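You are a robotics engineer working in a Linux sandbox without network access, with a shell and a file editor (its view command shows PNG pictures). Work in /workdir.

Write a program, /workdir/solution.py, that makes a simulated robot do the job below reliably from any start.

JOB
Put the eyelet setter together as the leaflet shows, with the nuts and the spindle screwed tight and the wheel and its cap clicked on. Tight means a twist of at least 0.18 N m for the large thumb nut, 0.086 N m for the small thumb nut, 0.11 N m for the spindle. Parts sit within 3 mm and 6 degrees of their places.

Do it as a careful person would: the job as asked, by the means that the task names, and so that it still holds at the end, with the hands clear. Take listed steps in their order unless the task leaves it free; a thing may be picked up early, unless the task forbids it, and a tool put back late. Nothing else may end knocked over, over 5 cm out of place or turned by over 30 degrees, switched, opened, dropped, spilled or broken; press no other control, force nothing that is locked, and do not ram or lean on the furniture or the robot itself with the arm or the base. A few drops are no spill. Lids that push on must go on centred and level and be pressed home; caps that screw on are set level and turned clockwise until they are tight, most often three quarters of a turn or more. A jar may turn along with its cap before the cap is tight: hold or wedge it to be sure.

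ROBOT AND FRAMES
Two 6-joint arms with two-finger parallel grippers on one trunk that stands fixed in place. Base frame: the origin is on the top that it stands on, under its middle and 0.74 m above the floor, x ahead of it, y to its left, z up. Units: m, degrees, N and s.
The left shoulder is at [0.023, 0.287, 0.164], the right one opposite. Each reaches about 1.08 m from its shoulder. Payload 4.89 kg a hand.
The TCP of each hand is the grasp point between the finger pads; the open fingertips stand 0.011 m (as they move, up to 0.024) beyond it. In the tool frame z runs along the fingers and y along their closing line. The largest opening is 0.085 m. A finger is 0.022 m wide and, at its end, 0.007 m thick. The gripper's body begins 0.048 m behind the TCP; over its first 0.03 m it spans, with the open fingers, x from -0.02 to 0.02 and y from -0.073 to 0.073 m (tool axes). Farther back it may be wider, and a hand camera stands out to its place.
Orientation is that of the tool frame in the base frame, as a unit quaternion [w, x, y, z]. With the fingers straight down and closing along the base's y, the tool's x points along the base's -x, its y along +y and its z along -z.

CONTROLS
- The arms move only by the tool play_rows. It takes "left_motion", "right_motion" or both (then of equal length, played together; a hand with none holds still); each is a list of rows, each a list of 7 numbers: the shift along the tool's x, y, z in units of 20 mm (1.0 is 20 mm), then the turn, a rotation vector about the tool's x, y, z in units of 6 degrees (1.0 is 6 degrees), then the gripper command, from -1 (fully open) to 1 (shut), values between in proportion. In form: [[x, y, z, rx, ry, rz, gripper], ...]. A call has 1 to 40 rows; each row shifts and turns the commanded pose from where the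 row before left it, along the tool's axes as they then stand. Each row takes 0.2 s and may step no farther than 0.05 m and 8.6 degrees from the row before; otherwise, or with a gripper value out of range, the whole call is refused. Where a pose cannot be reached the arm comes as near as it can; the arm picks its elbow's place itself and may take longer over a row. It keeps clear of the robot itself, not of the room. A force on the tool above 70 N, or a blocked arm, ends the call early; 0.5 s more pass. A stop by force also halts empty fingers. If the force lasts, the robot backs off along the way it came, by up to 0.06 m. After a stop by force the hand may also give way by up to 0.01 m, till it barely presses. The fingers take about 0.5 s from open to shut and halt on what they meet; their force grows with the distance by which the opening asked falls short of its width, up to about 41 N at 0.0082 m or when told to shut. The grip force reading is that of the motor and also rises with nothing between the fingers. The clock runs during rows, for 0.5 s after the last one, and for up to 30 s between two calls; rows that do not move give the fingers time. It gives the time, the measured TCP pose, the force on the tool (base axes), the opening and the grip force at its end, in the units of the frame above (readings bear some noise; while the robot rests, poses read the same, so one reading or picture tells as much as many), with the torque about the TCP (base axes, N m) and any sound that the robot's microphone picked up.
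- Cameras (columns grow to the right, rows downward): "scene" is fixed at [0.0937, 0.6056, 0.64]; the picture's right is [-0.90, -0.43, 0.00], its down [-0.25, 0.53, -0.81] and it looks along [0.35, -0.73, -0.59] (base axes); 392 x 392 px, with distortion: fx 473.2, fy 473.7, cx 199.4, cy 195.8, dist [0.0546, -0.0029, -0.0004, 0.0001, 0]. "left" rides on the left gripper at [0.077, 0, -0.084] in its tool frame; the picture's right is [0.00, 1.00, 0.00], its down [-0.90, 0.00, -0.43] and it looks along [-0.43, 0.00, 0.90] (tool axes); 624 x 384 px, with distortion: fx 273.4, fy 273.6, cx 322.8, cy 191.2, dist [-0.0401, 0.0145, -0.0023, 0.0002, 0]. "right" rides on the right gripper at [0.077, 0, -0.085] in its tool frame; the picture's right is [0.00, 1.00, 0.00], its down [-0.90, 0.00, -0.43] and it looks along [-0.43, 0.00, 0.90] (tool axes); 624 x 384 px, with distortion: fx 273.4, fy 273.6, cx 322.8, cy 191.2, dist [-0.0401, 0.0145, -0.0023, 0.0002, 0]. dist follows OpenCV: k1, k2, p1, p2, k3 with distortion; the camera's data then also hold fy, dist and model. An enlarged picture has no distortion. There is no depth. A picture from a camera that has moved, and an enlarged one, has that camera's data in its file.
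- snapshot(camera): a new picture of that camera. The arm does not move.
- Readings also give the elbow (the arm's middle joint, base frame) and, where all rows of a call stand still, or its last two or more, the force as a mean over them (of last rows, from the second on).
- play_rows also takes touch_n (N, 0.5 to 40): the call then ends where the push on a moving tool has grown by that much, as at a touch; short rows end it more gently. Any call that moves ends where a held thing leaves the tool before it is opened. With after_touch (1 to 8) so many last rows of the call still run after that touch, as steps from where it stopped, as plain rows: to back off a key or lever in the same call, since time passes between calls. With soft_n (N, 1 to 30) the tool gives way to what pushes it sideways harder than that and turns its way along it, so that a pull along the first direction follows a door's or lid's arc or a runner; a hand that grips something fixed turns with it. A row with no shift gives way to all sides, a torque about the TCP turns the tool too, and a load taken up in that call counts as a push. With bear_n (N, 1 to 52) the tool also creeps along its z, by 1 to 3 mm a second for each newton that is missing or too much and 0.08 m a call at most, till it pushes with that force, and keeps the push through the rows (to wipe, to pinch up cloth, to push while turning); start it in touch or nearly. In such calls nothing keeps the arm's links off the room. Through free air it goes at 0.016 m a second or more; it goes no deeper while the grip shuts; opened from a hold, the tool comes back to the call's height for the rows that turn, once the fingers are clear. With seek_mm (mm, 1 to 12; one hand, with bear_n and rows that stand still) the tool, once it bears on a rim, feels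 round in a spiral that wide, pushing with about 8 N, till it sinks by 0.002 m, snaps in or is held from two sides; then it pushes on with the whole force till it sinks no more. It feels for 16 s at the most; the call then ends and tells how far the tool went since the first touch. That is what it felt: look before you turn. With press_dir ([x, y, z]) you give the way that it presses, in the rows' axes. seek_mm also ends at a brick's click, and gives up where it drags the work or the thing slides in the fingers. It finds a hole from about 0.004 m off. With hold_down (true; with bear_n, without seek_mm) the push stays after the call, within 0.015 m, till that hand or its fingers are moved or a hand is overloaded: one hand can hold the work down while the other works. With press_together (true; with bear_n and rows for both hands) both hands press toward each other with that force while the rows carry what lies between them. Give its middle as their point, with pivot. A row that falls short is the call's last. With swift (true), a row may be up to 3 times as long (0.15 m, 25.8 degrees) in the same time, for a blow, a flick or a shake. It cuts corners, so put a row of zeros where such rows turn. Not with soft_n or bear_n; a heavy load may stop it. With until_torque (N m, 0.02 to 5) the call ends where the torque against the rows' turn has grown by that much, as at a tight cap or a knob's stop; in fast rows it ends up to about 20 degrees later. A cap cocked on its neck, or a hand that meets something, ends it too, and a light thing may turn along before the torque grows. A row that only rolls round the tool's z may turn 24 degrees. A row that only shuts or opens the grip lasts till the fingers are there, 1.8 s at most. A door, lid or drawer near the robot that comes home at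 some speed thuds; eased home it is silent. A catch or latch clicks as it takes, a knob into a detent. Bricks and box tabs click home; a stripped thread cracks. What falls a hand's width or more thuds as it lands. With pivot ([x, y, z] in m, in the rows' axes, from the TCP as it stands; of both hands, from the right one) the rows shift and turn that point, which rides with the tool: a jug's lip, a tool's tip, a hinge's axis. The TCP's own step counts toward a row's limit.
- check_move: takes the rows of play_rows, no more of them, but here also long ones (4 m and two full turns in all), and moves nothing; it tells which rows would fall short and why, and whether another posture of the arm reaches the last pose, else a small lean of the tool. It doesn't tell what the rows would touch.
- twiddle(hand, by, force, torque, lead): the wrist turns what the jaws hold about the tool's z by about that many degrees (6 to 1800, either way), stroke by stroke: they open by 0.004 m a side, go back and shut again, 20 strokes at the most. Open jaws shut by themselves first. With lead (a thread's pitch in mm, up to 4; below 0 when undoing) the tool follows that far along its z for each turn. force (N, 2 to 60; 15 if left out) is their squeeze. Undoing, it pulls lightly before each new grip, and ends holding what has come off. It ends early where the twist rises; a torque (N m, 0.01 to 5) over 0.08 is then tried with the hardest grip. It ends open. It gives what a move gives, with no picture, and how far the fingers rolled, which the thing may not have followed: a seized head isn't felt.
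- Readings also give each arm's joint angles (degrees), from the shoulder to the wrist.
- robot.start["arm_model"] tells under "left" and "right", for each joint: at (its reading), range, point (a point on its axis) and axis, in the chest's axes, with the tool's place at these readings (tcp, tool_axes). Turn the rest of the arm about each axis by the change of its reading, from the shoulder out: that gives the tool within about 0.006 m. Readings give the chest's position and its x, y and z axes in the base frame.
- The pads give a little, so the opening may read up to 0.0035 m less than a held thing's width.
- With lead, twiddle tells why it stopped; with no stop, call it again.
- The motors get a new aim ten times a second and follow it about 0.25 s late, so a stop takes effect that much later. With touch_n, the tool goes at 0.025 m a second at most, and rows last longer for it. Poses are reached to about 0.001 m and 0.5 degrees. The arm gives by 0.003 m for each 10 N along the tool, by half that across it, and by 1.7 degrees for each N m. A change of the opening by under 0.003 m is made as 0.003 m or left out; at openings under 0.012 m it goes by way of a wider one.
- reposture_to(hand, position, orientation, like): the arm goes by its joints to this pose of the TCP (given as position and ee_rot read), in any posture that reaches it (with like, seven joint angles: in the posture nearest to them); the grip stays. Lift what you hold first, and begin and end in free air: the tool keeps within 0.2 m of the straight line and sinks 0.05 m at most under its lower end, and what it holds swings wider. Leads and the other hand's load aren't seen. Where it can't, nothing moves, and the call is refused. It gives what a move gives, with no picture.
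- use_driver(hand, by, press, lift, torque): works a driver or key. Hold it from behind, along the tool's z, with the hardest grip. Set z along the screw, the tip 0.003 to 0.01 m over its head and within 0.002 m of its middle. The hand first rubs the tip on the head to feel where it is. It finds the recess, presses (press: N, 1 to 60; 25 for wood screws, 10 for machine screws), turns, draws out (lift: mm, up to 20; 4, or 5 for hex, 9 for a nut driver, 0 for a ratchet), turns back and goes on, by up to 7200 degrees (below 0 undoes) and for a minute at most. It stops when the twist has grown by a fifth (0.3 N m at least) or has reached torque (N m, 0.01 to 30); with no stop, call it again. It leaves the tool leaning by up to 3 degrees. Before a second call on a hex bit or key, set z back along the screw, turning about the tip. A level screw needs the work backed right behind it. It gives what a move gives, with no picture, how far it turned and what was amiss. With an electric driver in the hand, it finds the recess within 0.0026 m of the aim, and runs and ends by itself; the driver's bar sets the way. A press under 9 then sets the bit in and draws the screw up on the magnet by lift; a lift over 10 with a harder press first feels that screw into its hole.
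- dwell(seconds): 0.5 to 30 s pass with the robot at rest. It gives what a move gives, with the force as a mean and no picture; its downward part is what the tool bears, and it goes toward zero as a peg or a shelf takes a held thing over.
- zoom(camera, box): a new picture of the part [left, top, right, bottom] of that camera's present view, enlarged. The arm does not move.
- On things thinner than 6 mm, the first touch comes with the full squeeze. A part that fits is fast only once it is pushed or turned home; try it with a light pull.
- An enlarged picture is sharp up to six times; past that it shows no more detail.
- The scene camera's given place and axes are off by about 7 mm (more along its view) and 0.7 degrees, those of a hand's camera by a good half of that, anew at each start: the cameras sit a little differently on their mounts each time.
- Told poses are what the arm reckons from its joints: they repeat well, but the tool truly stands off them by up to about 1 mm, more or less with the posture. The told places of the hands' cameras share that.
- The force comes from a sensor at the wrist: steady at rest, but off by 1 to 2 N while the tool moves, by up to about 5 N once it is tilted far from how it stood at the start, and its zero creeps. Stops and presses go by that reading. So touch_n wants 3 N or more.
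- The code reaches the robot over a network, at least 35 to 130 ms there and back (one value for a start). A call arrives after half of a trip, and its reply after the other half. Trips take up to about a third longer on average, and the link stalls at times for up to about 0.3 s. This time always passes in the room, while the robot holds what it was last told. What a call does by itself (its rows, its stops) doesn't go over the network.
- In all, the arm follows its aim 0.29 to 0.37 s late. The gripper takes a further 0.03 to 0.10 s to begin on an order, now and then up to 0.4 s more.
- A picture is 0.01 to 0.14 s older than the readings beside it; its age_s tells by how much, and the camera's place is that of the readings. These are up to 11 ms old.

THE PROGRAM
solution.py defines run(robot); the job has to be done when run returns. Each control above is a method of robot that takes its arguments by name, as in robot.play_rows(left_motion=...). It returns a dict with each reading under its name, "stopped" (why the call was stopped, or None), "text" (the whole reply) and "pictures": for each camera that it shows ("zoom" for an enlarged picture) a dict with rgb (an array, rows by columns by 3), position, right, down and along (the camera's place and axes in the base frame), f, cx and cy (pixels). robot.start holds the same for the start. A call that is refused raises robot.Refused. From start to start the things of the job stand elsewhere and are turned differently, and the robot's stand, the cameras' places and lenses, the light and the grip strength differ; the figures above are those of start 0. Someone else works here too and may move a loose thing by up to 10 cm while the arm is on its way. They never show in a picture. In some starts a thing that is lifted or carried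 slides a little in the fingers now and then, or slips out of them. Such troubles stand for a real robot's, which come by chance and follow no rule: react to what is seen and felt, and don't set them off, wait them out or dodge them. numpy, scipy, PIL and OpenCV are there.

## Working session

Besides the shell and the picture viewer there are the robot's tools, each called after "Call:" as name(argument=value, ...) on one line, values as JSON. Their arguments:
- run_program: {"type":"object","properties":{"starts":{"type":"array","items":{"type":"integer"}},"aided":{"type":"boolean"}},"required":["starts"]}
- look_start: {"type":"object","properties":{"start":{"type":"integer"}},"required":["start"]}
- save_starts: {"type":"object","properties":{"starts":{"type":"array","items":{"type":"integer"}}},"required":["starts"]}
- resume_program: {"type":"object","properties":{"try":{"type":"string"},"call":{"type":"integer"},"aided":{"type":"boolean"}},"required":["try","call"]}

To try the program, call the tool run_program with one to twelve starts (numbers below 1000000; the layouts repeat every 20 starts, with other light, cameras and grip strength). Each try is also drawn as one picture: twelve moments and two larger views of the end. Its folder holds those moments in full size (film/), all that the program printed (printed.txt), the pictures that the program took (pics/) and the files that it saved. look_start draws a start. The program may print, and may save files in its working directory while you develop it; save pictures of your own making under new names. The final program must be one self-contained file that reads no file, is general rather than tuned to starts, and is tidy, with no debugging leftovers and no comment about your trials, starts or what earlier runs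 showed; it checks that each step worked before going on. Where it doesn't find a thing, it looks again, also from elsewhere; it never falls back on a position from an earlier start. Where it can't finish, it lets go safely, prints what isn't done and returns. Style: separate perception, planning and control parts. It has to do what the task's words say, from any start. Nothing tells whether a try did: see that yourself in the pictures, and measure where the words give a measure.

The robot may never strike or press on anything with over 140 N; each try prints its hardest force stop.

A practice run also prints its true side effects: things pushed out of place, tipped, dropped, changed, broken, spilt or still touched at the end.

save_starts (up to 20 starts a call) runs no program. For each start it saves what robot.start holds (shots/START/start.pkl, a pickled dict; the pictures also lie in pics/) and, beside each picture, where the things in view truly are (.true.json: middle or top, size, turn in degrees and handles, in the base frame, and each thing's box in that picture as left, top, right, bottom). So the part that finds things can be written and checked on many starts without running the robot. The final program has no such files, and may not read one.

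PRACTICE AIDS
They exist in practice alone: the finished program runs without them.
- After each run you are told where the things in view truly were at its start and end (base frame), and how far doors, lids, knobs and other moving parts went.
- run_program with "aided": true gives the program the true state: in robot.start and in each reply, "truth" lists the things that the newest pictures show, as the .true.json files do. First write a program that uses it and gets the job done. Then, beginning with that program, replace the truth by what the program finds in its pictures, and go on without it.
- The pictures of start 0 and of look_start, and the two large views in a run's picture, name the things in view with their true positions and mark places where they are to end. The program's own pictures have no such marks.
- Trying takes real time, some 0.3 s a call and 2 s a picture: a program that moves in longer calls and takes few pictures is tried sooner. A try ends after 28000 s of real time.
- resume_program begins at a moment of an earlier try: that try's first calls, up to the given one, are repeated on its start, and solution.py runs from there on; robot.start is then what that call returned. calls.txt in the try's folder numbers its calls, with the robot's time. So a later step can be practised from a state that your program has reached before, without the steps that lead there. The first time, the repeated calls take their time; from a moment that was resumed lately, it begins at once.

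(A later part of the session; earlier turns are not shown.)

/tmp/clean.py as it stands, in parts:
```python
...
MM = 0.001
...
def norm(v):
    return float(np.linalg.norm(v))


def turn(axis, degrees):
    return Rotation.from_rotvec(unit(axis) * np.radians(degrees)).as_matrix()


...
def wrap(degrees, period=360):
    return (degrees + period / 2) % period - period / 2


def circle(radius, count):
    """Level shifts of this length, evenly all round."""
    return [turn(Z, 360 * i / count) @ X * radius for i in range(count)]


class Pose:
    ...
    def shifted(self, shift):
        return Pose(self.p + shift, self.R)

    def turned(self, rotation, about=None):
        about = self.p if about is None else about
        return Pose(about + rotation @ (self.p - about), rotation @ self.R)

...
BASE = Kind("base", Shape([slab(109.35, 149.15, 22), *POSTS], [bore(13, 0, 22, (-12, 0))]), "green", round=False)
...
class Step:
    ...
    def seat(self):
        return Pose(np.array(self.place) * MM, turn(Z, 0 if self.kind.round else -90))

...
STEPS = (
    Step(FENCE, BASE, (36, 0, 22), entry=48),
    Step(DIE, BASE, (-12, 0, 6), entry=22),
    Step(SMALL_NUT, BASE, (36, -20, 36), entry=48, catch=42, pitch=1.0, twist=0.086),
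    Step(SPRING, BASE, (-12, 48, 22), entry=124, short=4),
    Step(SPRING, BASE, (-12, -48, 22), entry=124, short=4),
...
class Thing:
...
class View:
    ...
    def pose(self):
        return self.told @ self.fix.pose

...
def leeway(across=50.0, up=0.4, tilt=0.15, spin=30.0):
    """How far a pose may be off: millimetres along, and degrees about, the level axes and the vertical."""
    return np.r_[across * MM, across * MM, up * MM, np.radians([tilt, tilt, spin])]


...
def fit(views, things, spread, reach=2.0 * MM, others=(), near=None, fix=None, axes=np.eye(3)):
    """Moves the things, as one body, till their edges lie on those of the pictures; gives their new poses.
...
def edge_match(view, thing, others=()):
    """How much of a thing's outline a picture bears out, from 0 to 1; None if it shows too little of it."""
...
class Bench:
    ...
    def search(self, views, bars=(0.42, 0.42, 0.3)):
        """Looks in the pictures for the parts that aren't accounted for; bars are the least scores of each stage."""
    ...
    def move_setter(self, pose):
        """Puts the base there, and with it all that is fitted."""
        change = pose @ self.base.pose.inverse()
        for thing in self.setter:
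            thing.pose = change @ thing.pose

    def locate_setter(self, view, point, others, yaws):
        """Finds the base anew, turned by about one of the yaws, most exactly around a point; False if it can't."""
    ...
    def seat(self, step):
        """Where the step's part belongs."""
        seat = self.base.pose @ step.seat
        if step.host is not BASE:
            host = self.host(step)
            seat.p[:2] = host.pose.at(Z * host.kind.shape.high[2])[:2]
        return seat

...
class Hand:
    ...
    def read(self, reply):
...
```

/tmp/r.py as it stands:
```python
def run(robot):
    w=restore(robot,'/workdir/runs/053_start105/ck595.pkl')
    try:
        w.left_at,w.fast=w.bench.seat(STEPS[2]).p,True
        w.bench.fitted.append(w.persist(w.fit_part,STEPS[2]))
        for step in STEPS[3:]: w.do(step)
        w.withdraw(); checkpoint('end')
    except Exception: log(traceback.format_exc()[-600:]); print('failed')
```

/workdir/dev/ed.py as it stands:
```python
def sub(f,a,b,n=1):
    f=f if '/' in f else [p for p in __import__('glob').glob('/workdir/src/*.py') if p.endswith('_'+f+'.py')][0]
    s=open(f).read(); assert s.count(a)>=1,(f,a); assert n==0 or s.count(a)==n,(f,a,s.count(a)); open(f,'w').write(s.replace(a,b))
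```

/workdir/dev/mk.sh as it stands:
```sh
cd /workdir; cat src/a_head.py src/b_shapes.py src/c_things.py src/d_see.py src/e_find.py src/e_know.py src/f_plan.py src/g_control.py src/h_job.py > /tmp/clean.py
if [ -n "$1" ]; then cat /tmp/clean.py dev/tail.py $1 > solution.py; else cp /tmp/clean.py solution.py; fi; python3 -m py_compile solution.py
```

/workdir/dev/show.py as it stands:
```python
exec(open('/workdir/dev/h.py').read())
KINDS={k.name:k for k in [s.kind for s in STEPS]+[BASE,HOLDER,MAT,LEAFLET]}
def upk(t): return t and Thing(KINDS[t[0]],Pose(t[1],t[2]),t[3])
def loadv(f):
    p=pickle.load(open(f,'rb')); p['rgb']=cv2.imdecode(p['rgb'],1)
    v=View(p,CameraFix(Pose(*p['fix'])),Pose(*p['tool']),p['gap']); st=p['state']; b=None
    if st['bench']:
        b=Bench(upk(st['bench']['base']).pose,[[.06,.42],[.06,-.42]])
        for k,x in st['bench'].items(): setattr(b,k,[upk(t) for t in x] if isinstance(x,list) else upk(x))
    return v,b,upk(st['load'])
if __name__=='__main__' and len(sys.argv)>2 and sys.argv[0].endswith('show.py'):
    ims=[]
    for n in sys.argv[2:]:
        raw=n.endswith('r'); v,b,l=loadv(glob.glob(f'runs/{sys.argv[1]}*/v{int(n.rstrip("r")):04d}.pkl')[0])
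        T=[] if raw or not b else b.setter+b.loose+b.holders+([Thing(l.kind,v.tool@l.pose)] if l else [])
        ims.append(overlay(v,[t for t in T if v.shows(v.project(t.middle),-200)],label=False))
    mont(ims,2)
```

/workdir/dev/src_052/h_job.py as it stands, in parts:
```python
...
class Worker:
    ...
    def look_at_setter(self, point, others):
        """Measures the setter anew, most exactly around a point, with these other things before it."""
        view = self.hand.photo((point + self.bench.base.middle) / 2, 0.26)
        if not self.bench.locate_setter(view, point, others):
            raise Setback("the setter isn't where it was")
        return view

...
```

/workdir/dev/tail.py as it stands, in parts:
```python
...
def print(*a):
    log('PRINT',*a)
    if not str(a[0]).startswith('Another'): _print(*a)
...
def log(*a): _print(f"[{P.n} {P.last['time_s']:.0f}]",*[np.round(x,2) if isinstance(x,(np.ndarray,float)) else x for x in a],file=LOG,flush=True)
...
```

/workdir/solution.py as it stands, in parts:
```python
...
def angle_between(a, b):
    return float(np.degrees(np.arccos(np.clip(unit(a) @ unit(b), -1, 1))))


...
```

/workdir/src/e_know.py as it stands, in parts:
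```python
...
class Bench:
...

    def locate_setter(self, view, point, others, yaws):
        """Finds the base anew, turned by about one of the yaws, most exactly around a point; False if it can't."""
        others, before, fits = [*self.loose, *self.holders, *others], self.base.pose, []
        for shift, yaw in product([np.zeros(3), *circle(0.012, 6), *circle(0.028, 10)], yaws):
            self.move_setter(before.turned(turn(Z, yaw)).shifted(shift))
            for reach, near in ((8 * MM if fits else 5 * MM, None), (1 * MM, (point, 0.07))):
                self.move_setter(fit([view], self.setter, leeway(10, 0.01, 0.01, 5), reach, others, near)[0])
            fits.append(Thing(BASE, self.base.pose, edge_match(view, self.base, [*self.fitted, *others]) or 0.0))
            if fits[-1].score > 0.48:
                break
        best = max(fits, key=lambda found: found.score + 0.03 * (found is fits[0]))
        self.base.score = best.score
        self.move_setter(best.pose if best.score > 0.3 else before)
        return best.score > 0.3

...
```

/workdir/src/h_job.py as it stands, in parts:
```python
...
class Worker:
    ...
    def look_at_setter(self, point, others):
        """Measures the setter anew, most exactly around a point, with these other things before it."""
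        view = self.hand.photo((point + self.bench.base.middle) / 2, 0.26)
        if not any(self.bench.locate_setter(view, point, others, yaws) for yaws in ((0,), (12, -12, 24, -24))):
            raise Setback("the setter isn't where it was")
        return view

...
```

```bash
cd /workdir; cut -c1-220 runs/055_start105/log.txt
```

```text
[601 771]  setter 0.14 moved [ 0. -0.] 0.0
[601 771]  setter 0.28 moved [-0. -0.] 0.0
[601 771] SETBACK the setter isn't where it was
[601 771] PRINT Another attempt, since the setter isn't where it was.
[607 783]  setter 0.14 moved [ 0. -0.] 0.0
[607 783]  setter 0.29 moved [0. 0.] 0.0
[607 783] SETBACK the setter isn't where it was
[607 783] PRINT Another attempt, since the setter isn't where it was.
[613 795]  setter 0.15 moved [0. 0.] 0.0
[613 795]  setter 0.27 moved [0. 0.] 0.0
[613 795] SETBACK the setter isn't where it was
[613 795] PRINT Another attempt, since the setter isn't where it was.
[619 807]  setter 0.16 moved [ 0. -0.] -0.0
[619 807]  setter 0.28 moved [0. 0.] -0.0
[619 807] SETBACK the setter isn't where it was
[619 807] PRINT Another attempt, since the setter isn't where it was.
[625 818]  setter 0.16 moved [0. 0.] -0.0
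[625 818]  setter 0.27 moved [ 0. -0.] -0.0
[625 818] SETBACK the setter isn't where it was
[625 818] PRINT Another attempt, since the setter isn't where it was.
[631 830]  setter 0.17 moved [0. 0.] 0.0
[631 830]  setter 0.28 moved [ 0. -0.] 0.0
[631 830] SETBACK the setter isn't where it was
[631 830] PRINT Another attempt, since the setter isn't where it was.
[637 842]  setter 0.16 moved [0. 0.] 0.0
[637 842]  setter 0.28 moved [0. 0.] -0.0
[637 842] SETBACK the setter isn't where it was
[637 842] PRINT Another attempt, since the setter isn't where it was.
[643 854]  setter 0.15 moved [0. 0.] 0.0
[643 854]  setter 0.26 moved [-0. -0.] -0.0
[643 854] SETBACK the setter isn't where it was
[643 854] PRINT Another attempt, since the setter isn't where it was.
[649 866]  setter 0.16 moved [ 0. -0.] 0.0
[649 866]  setter 0.28 moved [-0. -0.] 0.0
[649 866] SETBACK the setter isn't where it was
[649 866] PRINT Another attempt, since the setter isn't where it was.
[655 878]  setter 0.17 moved [0. 0.] 0.0
[655 878]  setter 0.28 moved [ 0. -0.] -0.0
[655 878] SETBACK the setter isn't where it was
[655 878] PRINT Another attempt, since the setter isn't where it was.
[661 890]  setter 0.16 moved [ 0. -0.] 0.0
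[661 890]  setter 0.27 moved [-0.  0.] 0.0
[661 890] SETBACK the setter isn't where it was
[661 890] PRINT Another attempt, since the setter isn't where it was.
[667 902]  setter 0.16 moved [-0.  0.] 0.0
[667 902]  setter 0.27 moved [0. 0.] 0.0
[667 902] SETBACK the setter isn't where it was
[667 902] lf.load else None
            ~~~~~~~~~~~~~~~^^^^^^
  File "solution.py", line 1940, in track_down
    found = self.examine(step) if norm((below - self.bench.seat(step).p)[:2]) < 0.03 else None
            ~~~~~~~~~~~~^^^^^^
  File "solution.py", line 2278, in g
    r=f(*a,**k)
  File "solution.py", line 1929, in examine
    views.append(self.look_at_setter(seated.middle, [seated]))
                 ~~~~~~~~~~~~~~~~~~~^^^^^^^^^^^^^^^^^^^^^^^^^
  File "solution.py", line 1921, in look_at_setter
    raise Setback("the setter isn't where it was")
<run_path>.Setback: the setter isn't where it was

[667 902] PRINT failed
```

View /workdir/runs/055_start105/film.png

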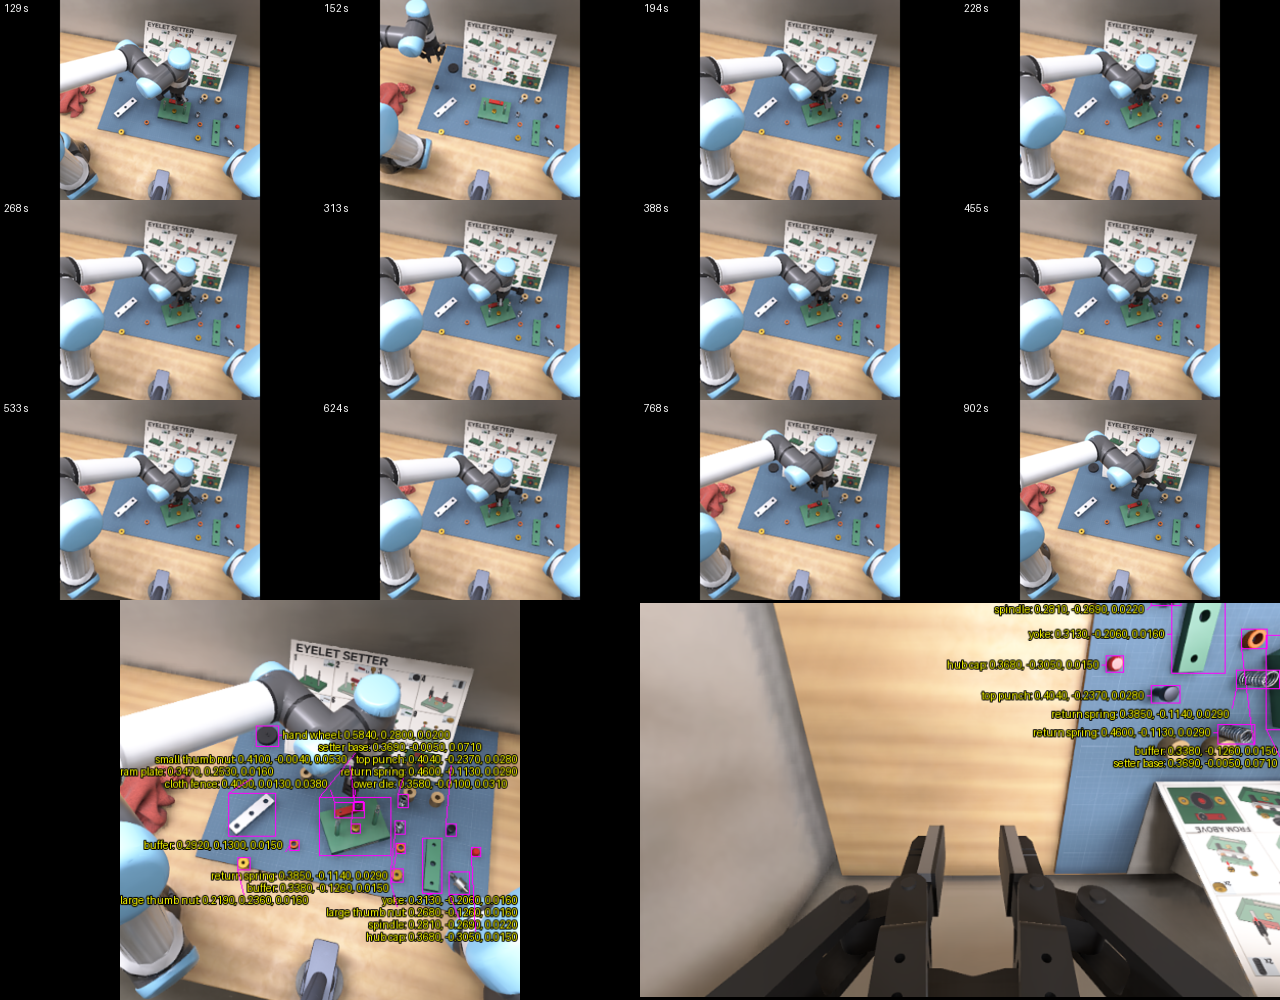

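```bash
cd /workdir && export OMP_NUM_THREADS=1 && sh dev/mk.sh && cat > /tmp/t7.py <<'E'
import sys; mode=sys.argv[1]; sys.argv=['x']
exec(open('/workdir/dev/show.py').read())
def locate(self, view, point, others, starts, reaches):
    others, before, fits = [*self.loose, *self.holders, *others], self.base.pose, []
    for shift, yaw in starts:
        self.move_setter(before.turned(turn(Z, yaw)).shifted(shift))
        for reach, near in [(r*MM,None) for r in reaches]+[(1 * MM, (point, 0.07))]:
            self.move_setter(fit([view], self.setter, leeway(10, 0.01, 0.01, 5), reach, others, near)[0])
        fits.append(Thing(BASE, self.base.pose, edge_match(view, self.base, [*self.fitted, *others]) or 0.0))
        if fits[-1].score > 0.48: break
    best = max(fits, key=lambda found: found.score)
    self.move_setter(best.pose); return best.score,len(fits)
shifts=[np.zeros(3), *circle(0.012, 6), *circle(0.028, 10)]
S={'a':(list(product(shifts,(0,)))+list(product(shifts,(12,-12,24,-24))),(8,)),
   'b':(list(product(shifts,(0,)))+list(product(shifts,(12,-12,24,-24))),(16,6)),
   'c':(list(product([np.zeros(3),*circle(0.03,6)],(0,15,-15,30,-30))),(24,12,5)),
   'd':(list(product(shifts,(0,)))+list(product(shifts,(14,-14,28,-28))),(8,8))}
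rng=np.random.default_rng(1); files=[]
import re
for r in ('042_start70','043_start81','043_start87'):
    ns=[int(l[1:l.index(' ')]) for l in open(f'runs/{r}/log.txt') if '  setter 0' in l]; files+=[f'runs/{r}/v{n:04d}.pkl' for n in ns[::5]]
for m in mode:
    rng=np.random.default_rng(1); out=[]; t0=time.time()
    for f in files:
        v,b,l=loadv(f); step=STEPS[min(len(b.fitted),14)]; point=b.seat(step).p; oth=[Thing(l.kind,v.tool@l.pose)] if l else [Thing(step.kind,b.seat(step))]
        b.locate_setter(v,point,oth,(0,)); true=b.base.pose
        a=rng.uniform(0,6.28); b.move_setter(true.turned(turn(Z,rng.uniform(-32,32))).shifted(rng.uniform(0,.035)*np.array([np.cos(a),np.sin(a),0])))
        sc,n=locate(b,v,point,oth,*S[m]); ok=norm(b.base.pose.p-true.p)<2*MM and abs(wrap(b.base.pose.yaw-true.yaw))<1
        out.append(('.' if ok else 'X' if sc>.3 else 'o'))
    print(m,''.join(out),out.count('.'),len(out),round((time.time()-t0)/len(out),1),flush=True)
E
python3 /tmp/t7.py ab > /tmp/a.txt 2>&1 & python3 /tmp/t7.py cd > /tmp/b.txt 2>&1; wait; cat /tmp/a.txt /tmp/b.txt
```

```text
a ........Xo........ 16 18 4.9
b .................. 18 18 4.2
c .....X............ 17 18 4.2
d .................. 18 18 5.4
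```

```bash
cd /workdir && export OMP_NUM_THREADS=1 && grep -h " setter 0" runs/04[2-8]_start*/log.txt | awk '{printf "%.1f\n", $4}' | sort -n | uniq -c | tr '\n' ';'; grep -h " setter 0" runs/04[2-8]_start*/log.txt | awk '$4<=0.48' | wc -l; cat > /tmp/e.py <<'E'
exec(open('/workdir/dev/ed.py').read())
sub('know','''    def locate_setter(self, view, point, others, yaws):
        """Finds the base anew, turned by about one of the yaws, most exactly around a point; False if it can't."""
        others, before, fits = [*self.loose, *self.holders, *others], self.base.pose, []
        for shift, yaw in product([np.zeros(3), *circle(0.012, 6), *circle(0.028, 10)], yaws):
            self.move_setter(before.turned(turn(Z, yaw)).shifted(shift))
            for reach, near in ((8 * MM if fits else 5 * MM, None), (1 * MM, (point, 0.07))):
                self.move_setter(fit([view], self.setter, leeway(10, 0.01, 0.01, 5), reach, others, near)[0])
''','''    def locate_setter(self, view, point, others):
        """Finds the base anew in a picture, most exactly around a point; True if the picture bears it out."""
        others, before, fits = [*self.loose, *self.holders, *others], self.base.pose, []
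        for yaw, shift in product((0, 13, -13, 26, -26), [np.zeros(3), *circle(0.012, 6), *circle(0.028, 10)]):
            self.move_setter(before.turned(turn(Z, yaw)).shifted(shift))
            for reach in (16, 6, 1) if fits else (5, 1):
                near = (point, 0.07) if reach == 1 else None
                self.move_setter(fit([view], self.setter, leeway(10, 0.01, 0.01, 5), reach * MM, others, near)[0])
''')
sub('job','''        if not any(self.bench.locate_setter(view, point, others, yaws) for yaws in ((0,), (12, -12, 24, -24))):''','''        if not self.bench.locate_setter(view, point, others):''')
E
python3 /tmp/e.py; cat > /tmp/t2.py <<'E'
import sys; sys.argv=['x']
exec(open('/workdir/dev/show.py').read())
for f in ['053_start105/v0595','053_start105/v0613','055_start105/v0601','055_start105/v0607','055_start105/v0613','055_start105/v0667']:
    v,b,l=loadv(f'runs/{f}.pkl')
    step=STEPS[2]; seated=Thing(step.kind,b.seat(step))
    t=time.time(); r=b.locate_setter(v,seated.middle,[seated])
    print(f,r,round(b.base.score,2),np.round(b.base.pose.p*1000,1),round(b.base.pose.yaw,1),round(time.time()-t,1))
E
python3 /tmp/t2.py
```

```text
      3 0.4;     29 0.5;    274 0.6;    446 0.7;    164 0.8;      1 0.9;7
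053_start105/v0595 True 0.72 [373.5  -6.8   9. ] 22.6 2.7
053_start105/v0613 True 0.75 [373.7  -7.    9. ] 22.6 2.7
055_start105/v0601 True 0.64 [368.8  -4.5   9. ] 29.5 3.6
055_start105/v0607 True 0.65 [369.1  -4.5   9. ] 29.4 6.4
055_start105/v0613 True 0.59 [368.9  -4.5   9. ] 29.5 6.6
055_start105/v0667 True 0.63 [369.1  -4.6   9. ] 29.4 6.7
```

```bash
cd /workdir && export OMP_NUM_THREADS=1; cat > /tmp/t8.py <<'E'
import sys; sys.argv=['x']
exec(open('/workdir/dev/show.py').read())
for lf in sorted(glob.glob('runs/04[2-8]_start*/log.txt')):
    for l in open(lf):
        if '  setter 0' in l and float(l.split()[3])<=0.48:
            n=int(l[1:l.index(' ')]); v,b,ld=loadv(lf.replace('log.txt',f'v{n:04d}.pkl')); step=STEPS[min(len(b.fitted),14)]
            oth=[Thing(ld.kind,v.tool@ld.pose)] if ld else [Thing(step.kind,b.seat(step))]; p0=b.base.pose; t=time.time()
            b.locate_setter(v,b.seat(step).p+Z*(step.way if ld else .007),oth)
            print(lf[5:17],l.strip()[:60],'| now',round(b.base.score,2),np.round((b.base.pose.p-p0.p)[:2]/MM,2),round(b.base.pose.yaw-p0.yaw,2),round(time.time()-t,1),flush=True)
E
python3 /tmp/t8.py; sh dev/mk.sh /tmp/r.py; cat /tmp/r.py | head -3
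```

```text
045_start65/ [517 681]  setter 0.46 moved [-0.06 -0.31] 0.02 | now 0.47 [-0.06 -0.31] 0.02 18.6
045_start68/ [501 662]  setter 0.46 moved [-0.07 -0.16] -0.02 | now 0.46 [-0.07 -0.16] -0.02 18.2
046_start66/ [774 1014]  setter 0.48 moved [ 1.51 -0.65] 0.03 | now 0.48 [ 1.51 -0.65] 0.03 0.1
046_start72/ [627 792]  setter 0.46 moved [-0.19  0.36] -0.07 | now 0.47 [-0.19  0.36] -0.07 19.4
046_start75/ [1307 1872]  setter 0.39 moved [-0.5   1.19] 0.08 | now 0.39 [-0.5   1.19] 0.08 25.8
046_start75/ [1404 2023]  setter 0.37 moved [0.12 0.27] 0.15 | now 0.37 [0.12 0.27] 0.15 27.5
046_start75/ [1419 2044]  setter 0.39 moved [ 0.16 -0.2 ] -0.13 | now 0.39 [ 0.16 -0.2 ] -0.13 29.9
def run(robot):
    w=restore(robot,'/workdir/runs/053_start105/ck595.pkl')
    try:
```

```bash
cd /workdir && sh dev/mk.sh /tmp/r.py && tail -9 solution.py
```

```text
spy(Worker,'shove',lambda r,b,w,t,tool,s:log(' shoved',t.kind.name,s/MM,hs(w.hand)))
def run(robot):
    w=restore(robot,'/workdir/runs/053_start105/ck595.pkl')
    try:
        w.left_at,w.fast=w.bench.seat(STEPS[2]).p,True
        w.bench.fitted.append(w.persist(w.fit_part,STEPS[2]))
        for step in STEPS[3:]: w.do(step)
        w.withdraw(); checkpoint('end')
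    except Exception: log(traceback.format_exc()[-600:]); print('failed')
```

Call:
resume_program(try="053_start105", call=595)

```text
start 105: the program ran to its end; ended at 1730 s after 600 calls; force stops 0; side effects: none; picture: runs/056_start105/film.png
truly, at the start (base frame, m): lower die middle [0.48, 0.145, 0.037], turned -90.0 degrees; cloth fence middle [0.26, -0.029, 0.016], turned 88.0 degrees; return spring middle [0.456, -0.112, 0.029], turned -12.0 degrees; buffer middle [0.289, 0.131, 0.015], turned 162.0 degrees; return spring middle [0.377, -0.106, 0.029], turned -70.0 degrees; buffer middle [0.335, -0.125, 0.015], turned -90.0 degrees; ram plate middle [0.344, 0.254, 0.016], turned -33.0 degrees; top punch middle [0.4, -0.235, 0.028], turned -112.0 degrees; yoke middle [0.31, -0.205, 0.016], turned 3.0 degrees; large thumb nut middle [0.216, 0.237, 0.016], turned 176.0 degrees; large thumb nut middle [0.265, -0.125, 0.016], turned 90.0 degrees; small thumb nut middle [0.498, 0.327, 0.016], turned -69.0 degrees; spindle middle [0.287, -0.275, 0.022], turned 51.0 degrees; hand wheel middle [0.581, 0.28, 0.02], turned 30.0 degrees; hub cap middle [0.364, -0.303, 0.015], turned -68.0 degrees; leaflet middle [0.634, 0.01, 0.142], turned -90.0 degrees
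truly, at the end (base frame, m): lower die middle [0.359, -0.01, 0.031], turned 128.0 degrees; cloth fence middle [0.401, 0.013, 0.038], turned -60.0 degrees; return spring middle [0.382, -0.052, 0.051], turned 44.0 degrees; buffer middle [0.383, -0.052, 0.091], turned 147.0 degrees; return spring middle [0.337, 0.032, 0.051], turned 5.0 degrees; buffer middle [0.336, 0.031, 0.091], turned -76.0 degrees; ram plate middle [0.359, -0.011, 0.078], turned -61.0 degrees; top punch middle [0.36, -0.012, 0.078], turned -54.0 degrees; yoke middle [0.359, -0.011, 0.113], turned 119.0 degrees; large thumb nut middle [0.383, -0.052, 0.127], turned -74.0 degrees; large thumb nut middle [0.336, 0.031, 0.127], turned -106.0 degrees; small thumb nut middle [0.411, -0.004, 0.053], turned -87.0 degrees; hand wheel middle [0.359, -0.011, 0.151], turned 45.0 degrees; hub cap middle [0.359, -0.011, 0.162], turned -26.0 degrees
```

```bash
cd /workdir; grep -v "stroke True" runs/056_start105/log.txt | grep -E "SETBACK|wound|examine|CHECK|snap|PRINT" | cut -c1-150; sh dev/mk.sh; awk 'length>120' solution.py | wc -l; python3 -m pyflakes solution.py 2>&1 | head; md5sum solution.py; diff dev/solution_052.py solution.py
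```

```text
[601 771]  examine (array([0.4, 0.4, 0. ]), 0.62)
[601 771] CHECKPOINT 3 return spring
[641 830]  examine (array([ 0.5, -0.2, -0. ]), 0.73)
[641 830] CHECKPOINT 4 return spring
[672 870]  examine (array([0.3, 0.7, 0. ]), 0.78)
[672 870] CHECKPOINT 5 ram plate
[701 917]  examine (array([ 0.2, -0.1,  0. ]), 0.8)
[701 917] CHECKPOINT 6 buffer
[738 964]  examine (array([ 0.6, -0.1, -0. ]), 0.57)
[738 964] CHECKPOINT 7 buffer
[755 984] SETBACK the hand didn't get where it should
[755 984] PRINT Another attempt, since the hand didn't get where it should.
[773 1006]  examine (array([-0.5,  0.2, -0. ]), 0.66)
[773 1006] CHECKPOINT 8 top punch
[812 1051]  examine (array([ 0.4, -0.4, -0. ]), 0.63)
[812 1051] CHECKPOINT 9 yoke
[849 1139]  examine (array([-0.5,  0. ,  0. ]), 0.72)
[849 1139] CHECKPOINT 10 large thumb nut
[899 1257]   wound 0.38 by 30.0 r [-12.6  48.7 137.3] aim[ 0.9 -0.3  0.3] roll135 F[-0.2 -0.2 -0.1] T[ 0.01 -0.01  0.38] gap27.3/38.3
[905 1261]  examine (array([ 0.1, -0. ,  0. ]), 0.69)
[905 1261] CHECKPOINT 11 large thumb nut
[984 1414]   wound 0.38 by 32.0 l [-12.6 -48.1 137.5] aim[0.5 0.3 0.2] roll133 F[ 1.2 -0.9  0.8] T[0.07 0.17 0.38] gap26.9/39.1
[990 1418]  examine (array([ 0.,  0., -0.]), 0.62)
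[990 1418] CHECKPOINT 12 spindle
[1108 1617]   wound 0.33 by 22.0 l [-13.1  -0.8 143.3] aim[0.1 1.3 0.4] roll143 F[-3.5 -2.8  0.9] T[0.12 0.01 0.33] gap25.9/38.6
[1114 1621]  examine (array([ 0., -0.,  0.]), 0.74)
[1114 1621] CHECKPOINT 13 hand wheel
[1154 1680]    ! play_rows None {'heard': 'snap'}
[1161 1686]  examine (array([ 0.1, -0. , -0. ]), 0.52)
[1161 1686] CHECKPOINT 14 hub cap
[1186 1720]    ! play_rows None {'heard': 'snap'}
[1193 1726]  examine (array([0.1, 0.2, 0. ]), 0.58)
[1195 1730] CHECKPOINT end
0
python3.13: No module named pyflakes
dbbd44270b64886f76765eddf4267adb  solution.py
657c657
<     striped = cv2.erode(value, window) < 0.7 * cv2.dilate(value, window)
---
>     striped = cv2.morphologyEx(value, cv2.MORPH_OPEN, window) < 0.8 * cv2.morphologyEx(value, cv2.MORPH_CLOSE, window)
660c660
<     return float(np.interp(contrast, [0.5, 0.9], [0, 1]))
---
>     return float(np.interp(contrast, [0.45, 0.8], [0, 1]))
973c973
<     def locate_setter(self, view, point, others=()):
---
>     def locate_setter(self, view, point, others):
976,979c976,980
<         for shift in [np.zeros(3), *circle(0.012, 6), *circle(0.028, 10)]:
<             self.move_setter(before.shifted(shift))
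<             for reach, near in ((8 * MM if fits else 5 * MM, None), (1 * MM, (point, 0.07))):
<                 self.move_setter(fit([view], self.setter, leeway(10, 0.01, 0.01, 5), reach, others, near)[0])
---
>         for yaw, shift in product((0, 13, -13, 26, -26), [np.zeros(3), *circle(0.012, 6), *circle(0.028, 10)]):
>             self.move_setter(before.turned(turn(Z, yaw)).shifted(shift))
>             for reach in (16, 6, 1) if fits else (5, 1):
>                 near = (point, 0.07) if reach == 1 else None
>                 self.move_setter(fit([view], self.setter, leeway(10, 0.01, 0.01, 5), reach * MM, others, near)[0])
1124a1126
> STROKE_PLAY = 0.007                 # by so much the jaws open to roll back between two strokes
1490,1491c1492
<         tool = room.bench.seat(step) @ grasp.tool
<         return stroke_range(room, tool, grasp.opening(0.007))[0].yaw - tool.yaw
---
>         return stroke_range(room, step)[0].yaw - (room.bench.seat(step) @ grasp.tool).yaw
1497,1498c1498,1500
< def stroke_range(room, tool, gap):
<     """The widest clear sweep of the tool about its own axis: the pose at its start, and how far it goes clockwise."""
---
> def stroke_range(room, step):
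>     """The widest clear sweep of the tool about a seated part: the pose at its start, and how far it goes clockwise."""
>     tool, gap = room.bench.seat(step) @ straight_grasp(step.kind).tool, step.kind.width + STROKE_PLAY
2173c2175
<             self.screw(step, seat, height)
---
>             self.screw(step, height)
2179c2181
<     def screw(self, step, seat, height):
---
>     def screw(self, step, height):
2182,2186c2184,2191
<         opening, firm = kind.width + 0.007, kind.width - 4 * MM
<         start, sweep = stroke_range(self.room(), seat @ straight_grasp(kind).tool, opening)
<         if angle_between(hand.aim.axis, -Z) < 2 and abs(wrap(hand.aim.yaw - start.yaw)) < 4:
<             hand.jaws(firm)
<         else:
---
>         opening, firm = kind.width + STROKE_PLAY, kind.width - 4 * MM
>         start, sweep = stroke_range(self.room(), step)
>         back = hand.arm.roll(start) - hand.arm.roll(hand.aim)
>         if not -8 < back < sweep + 8:           # the hand can't roll there in place
>             self.let_go()
>             hand.jaws(opening)
>             self.reach_down(start.shifted(Z * height), kind)
>         elif abs(back) > 4 or angle_between(hand.aim.axis, -Z) > 2:
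2187a2193
>         hand.jaws(firm)
2194c2200,2201
<                 if hand.wind_up(min(sweep, 50), step.twist + 0.15) > 1.2 * step.twist + 0.04:
---
>                 borne = hand.wind_up(min(sweep, 50), step.twist + 0.15)
>                 if borne > 1.2 * step.twist + 0.04:
2195a2203,2204
>                 if borne < 0.06:
>                     raise Setback(f"something other than the {kind.name} stopped the hand")
```

View /workdir/runs/056_start105/film.png

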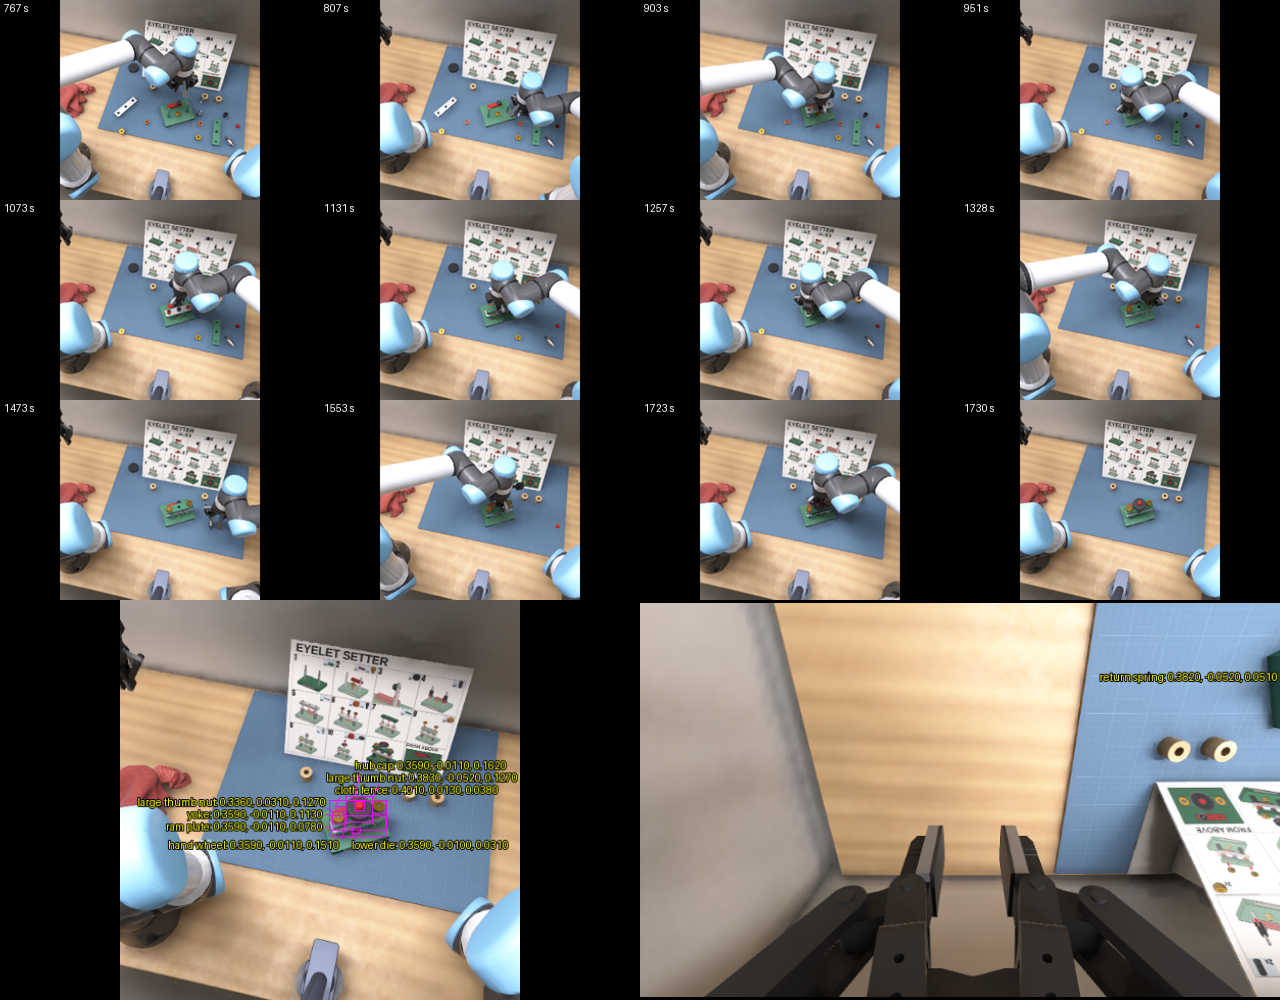

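```bash
cd /workdir && rm -rf dev/src_057 && cp -r src dev/src_057 && cp solution.py dev/solution_057.py; sed -n '/CHECKPOINT 7/,/CHECKPOINT 8/p' runs/056_start105/log.txt | cut -c1-200; grep -E "^(74[0-9]|75[0-9]) " runs/056_start105/calls.txt; grep -h -B4 "didn't get where" runs/04[0-8]_start*/log.txt | grep -v PRINT | cut -c1-170 | head -60
```

```text
[738 964] CHECKPOINT 7 buffer
[744 974]  close buffer 0.67 [292.1 130.4   9. ] t0.1 y-0 moved [ 2.76  1.04 -0.  ]
[749 980]   feel False l [ -0.1 156.9  26. ] aim[-0.3 -0.5  0.5] roll-0 F[0.9 0.4 0.2] T[-0.07  0.13  0.01] gap41.6/0.0
[751 981]  jaws 0.57 off [-0.04 -0.62  0.01]
[752 982]  picked l [ -0.8 156.9  45.9] aim[ 0.3 -0.1  0.5] roll-0 F[1.5 0.  0.2] T[ 0.    0.22 -0.02] gap19.2/5.4 lean 0.16
[754 984]    ! play_rows stopped in row 1 (left hand): the held thing left the tool; the commanded pose is now the measured one {}
[755 984]  inhand 0.77
[755 984] SETBACK the hand didn't get where it should
[755 984] PRINT Another attempt, since the hand didn't get where it should.
[759 989]  setter 0.6 moved [-0.49  0.81] 0.33
[761 990]  inhand 0.67
[763 998]   feel False l [-11.6 -48.1 102.4] aim[-0.3 -0.1 -2.2] roll-4 F[0.4 0.9 5.8] T[0.06 0.18 0.01] gap21.7/9.1
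[769 1003]  setter 0.58 moved [0.29 0.58] 0.01
[773 1006]  setter 0.56 moved [ 0.14 -0.26] 0.08
[773 1006]  examine (array([-0.5,  0.2, -0. ]), 0.66)
[773 1006] CHECKPOINT 8 top punch
740 968.8 s play_rows
741 969.4 s check_move
742 969.5 s check_move
743 973.9 s play_rows
744 973.9 s zoom
745 974.3 s check_move
746 975.3 s play_rows
747 975.4 s check_move
748 976.9 s play_rows
749 979.7 s play_rows
750 980.8 s play_rows
751 980.9 s zoom
752 982.2 s play_rows
753 982.7 s check_move
754 983.5 s play_rows
755 983.6 s zoom
756 985.9 s play_rows
757 986.4 s check_move
758 989.1 s play_rows
759 989.1 s zoom
[438 544] SETBACK the arm has no way to where it should go
[440 547]    ! play_rows None {'right hand out of reach, approached as far as the arm can': 'row 1 (row 1: joint 3 at its end (1 is at the shoulder); short by 0.014 m and
[442 550]    ! play_rows None {'right hand out of reach, approached as far as the arm can': 'row 1 (row 1: joint 3 at its end (1 is at the shoulder); short by 0.007 m and
[443 551] SETBACK the hand didn't get where it should
--
[446 551] SETBACK the arm has no way to where it should go
[448 554]    ! play_rows None {'right hand out of reach, approached as far as the arm can': 'row 1 (row 1: joint 3 at its end (1 is at the shoulder); short by 0.008 m and
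[450 556]    ! play_rows None {'right hand out of reach, approached as far as the arm can': 'row 1 (row 1: joint 3 at its end (1 is at the shoulder); short by 0.008 m and
[451 558] SETBACK the hand didn't get where it should
--
[454 558] SETBACK the arm has no way to where it should go
[456 561]    ! play_rows None {'right hand out of reach, approached as far as the arm can': 'row 1 (row 1: joint 3 at its end (1 is at the shoulder); short by 0.007 m and
[458 563]    ! play_rows None {'right hand out of reach, approached as far as the arm can': 'row 1 (row 1: joint 3 at its end (1 is at the shoulder); short by 0.009 m and
[459 565] SETBACK the hand didn't get where it should
--
[462 565] SETBACK the arm has no way to where it should go
[464 567]    ! play_rows None {'right hand out of reach, approached as far as the arm can': 'row 1 (row 1: joint 3 at its end (1 is at the shoulder); short by 0.008 m and
[466 570]    ! play_rows None {'right hand out of reach, approached as far as the arm can': 'row 1 (row 1: joint 3 at its end (1 is at the shoulder); short by 0.008 m and
[467 571] SETBACK the hand didn't get where it should
--
[470 571] SETBACK the arm has no way to where it should go
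[472 574]    ! play_rows None {'right hand out of reach, approached as far as the arm can': 'row 1 (row 1: joint 3 at its end (1 is at the shoulder); short by 0.008 m and
[474 576]    ! play_rows None {'right hand out of reach, approached as far as the arm can': 'row 1 (row 1: joint 3 at its end (1 is at the shoulder); short by 0.008 m and
[475 578] SETBACK the hand didn't get where it should
```

```bash
cd /workdir && python3 - <<'E'
import glob,re,numpy as np
rows=[];first=[]
for f in sorted(glob.glob('runs/04[0-8]_start*/log.txt'))+glob.glob('runs/05[0-6]_start*/log.txt'):
    step=None;prev=None;sl=None
    for l in open(f):
        if 'CHECKPOINT' in l: step=l.split('CHECKPOINT')[1].strip(); sl=None
        if 'picked' in l: sl=None
        m=re.search(r'SLID \[([^\]]*)\]',l)
        if m: sl=[float(x) for x in m[1].split()]; rows.append((step,*sl))
        if ' stroke ' in l and prev and 'stroke' not in prev and 'wound' not in prev:
            F=[float(x) for x in re.search(r'F\[([^\]]*)\]',l)[1].split()]
            first.append((np.hypot(*F[:2]),f[5:16],step,sl))
        if re.search('feel|stroke|wound|round',l): prev=l
A=np.array([r[1:] for r in rows]); print(len(A),'|x| pct',np.percentile(abs(A[:,0]),[50,90,97,100]),'z',np.percentile(A[:,1],[0,10,50,90,100]),'deg',np.percentile(abs(A[:,2]),[50,90,100]))
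print([r for r in rows if abs(r[1])>1.2 and ('nut' in r[0] or 'spindle' in r[0])])
first.sort(key=lambda r:-r[0]); print(len(first)); [print(np.round(r[0],1),*r[1:]) for r in first[:8]]
E
```

```text
53 |x| pct [0.25  2.89  3.632 4.15 ] z [-5.82  -4.152  0.13   2.38   5.42 ] deg [ 0.4   7.88 15.6 ]
[]
143
10.4 053_start10 2 small thumb nut [0.25, -1.65, 1.0]
7.7 043_start86 2 small thumb nut None
6.2 043_start82 2 small thumb nut None
6.1 045_start69 12 spindle None
6.0 045_start65 2 small thumb nut None
5.7 040_start64 2 small thumb nut None
5.7 043_start88 12 spindle None
5.5 043_start88 2 small thumb nut [-0.15, 0.0, -0.2]
```

```bash
cd /workdir && cat > /tmp/e.py <<'E'
exec(open('/workdir/dev/ed.py').read())
sub('job','''        elif abs(back) > 4 or angle_between(hand.aim.axis, -Z) > 2:''','''        elif abs(back) > 4 or angle_between(hand.aim.axis, -Z) > 2 or norm((hand.aim.p - start.p)[:2]) > 1.5 * MM:''')
E
python3 /tmp/e.py; sh dev/mk.sh; awk 'length>120' solution.py | wc -l; rm -rf dev/src_057; cp -r src dev/src_057; cp solution.py dev/solution_057.py; md5sum solution.py; grep -nE "open\(|pickle|truth|log\(" solution.py; sed -n '/    def screw/,/get tight/p' solution.py
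```

```text
0
5454c7ece5dca5cbed7b66c562e030d7  solution.py
    def screw(self, step, height):
        """Runs the part in the jaws down its thread from this height, stroke by stroke, and tightens it."""
        hand, kind = self.hand, step.kind
        opening, firm = kind.width + STROKE_PLAY, kind.width - 4 * MM
        start, sweep = stroke_range(self.room(), step)
        back = hand.arm.roll(start) - hand.arm.roll(hand.aim)
        if not -8 < back < sweep + 8:           # the hand can't roll there in place
            self.let_go()
            hand.jaws(opening)
            self.reach_down(start.shifted(Z * height), kind)
        elif abs(back) > 4 or angle_between(hand.aim.axis, -Z) > 2 or norm((hand.aim.p - start.p)[:2]) > 1.5 * MM:
            hand.regrip(start.shifted(Z * height), opening, firm)
        hand.jaws(firm)
        for _ in range(int(16 * 360 / max(sweep, 60))):
            before = hand.arm.roll(hand.aim)
            stalled = hand.twist(sweep, 0.1)
            height = max(height - step.pitch * MM * (before - hand.arm.roll(hand.aim)) / 360, 0.0)
            if stalled:
                hand.regrip(start.shifted(Z * height), opening, 0.0)
                borne = hand.wind_up(min(sweep, 50), step.twist + 0.15)
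                if borne > 1.2 * step.twist + 0.04:
                    return
                if borne < 0.06:
                    raise Setback(f"something other than the {kind.name} stopped the hand")
            hand.regrip(start.shifted(Z * height), opening, firm)
            if hand.gap < kind.width - 3 * MM:
                break
        raise Setback(f"the {kind.name} doesn't get tight")
```

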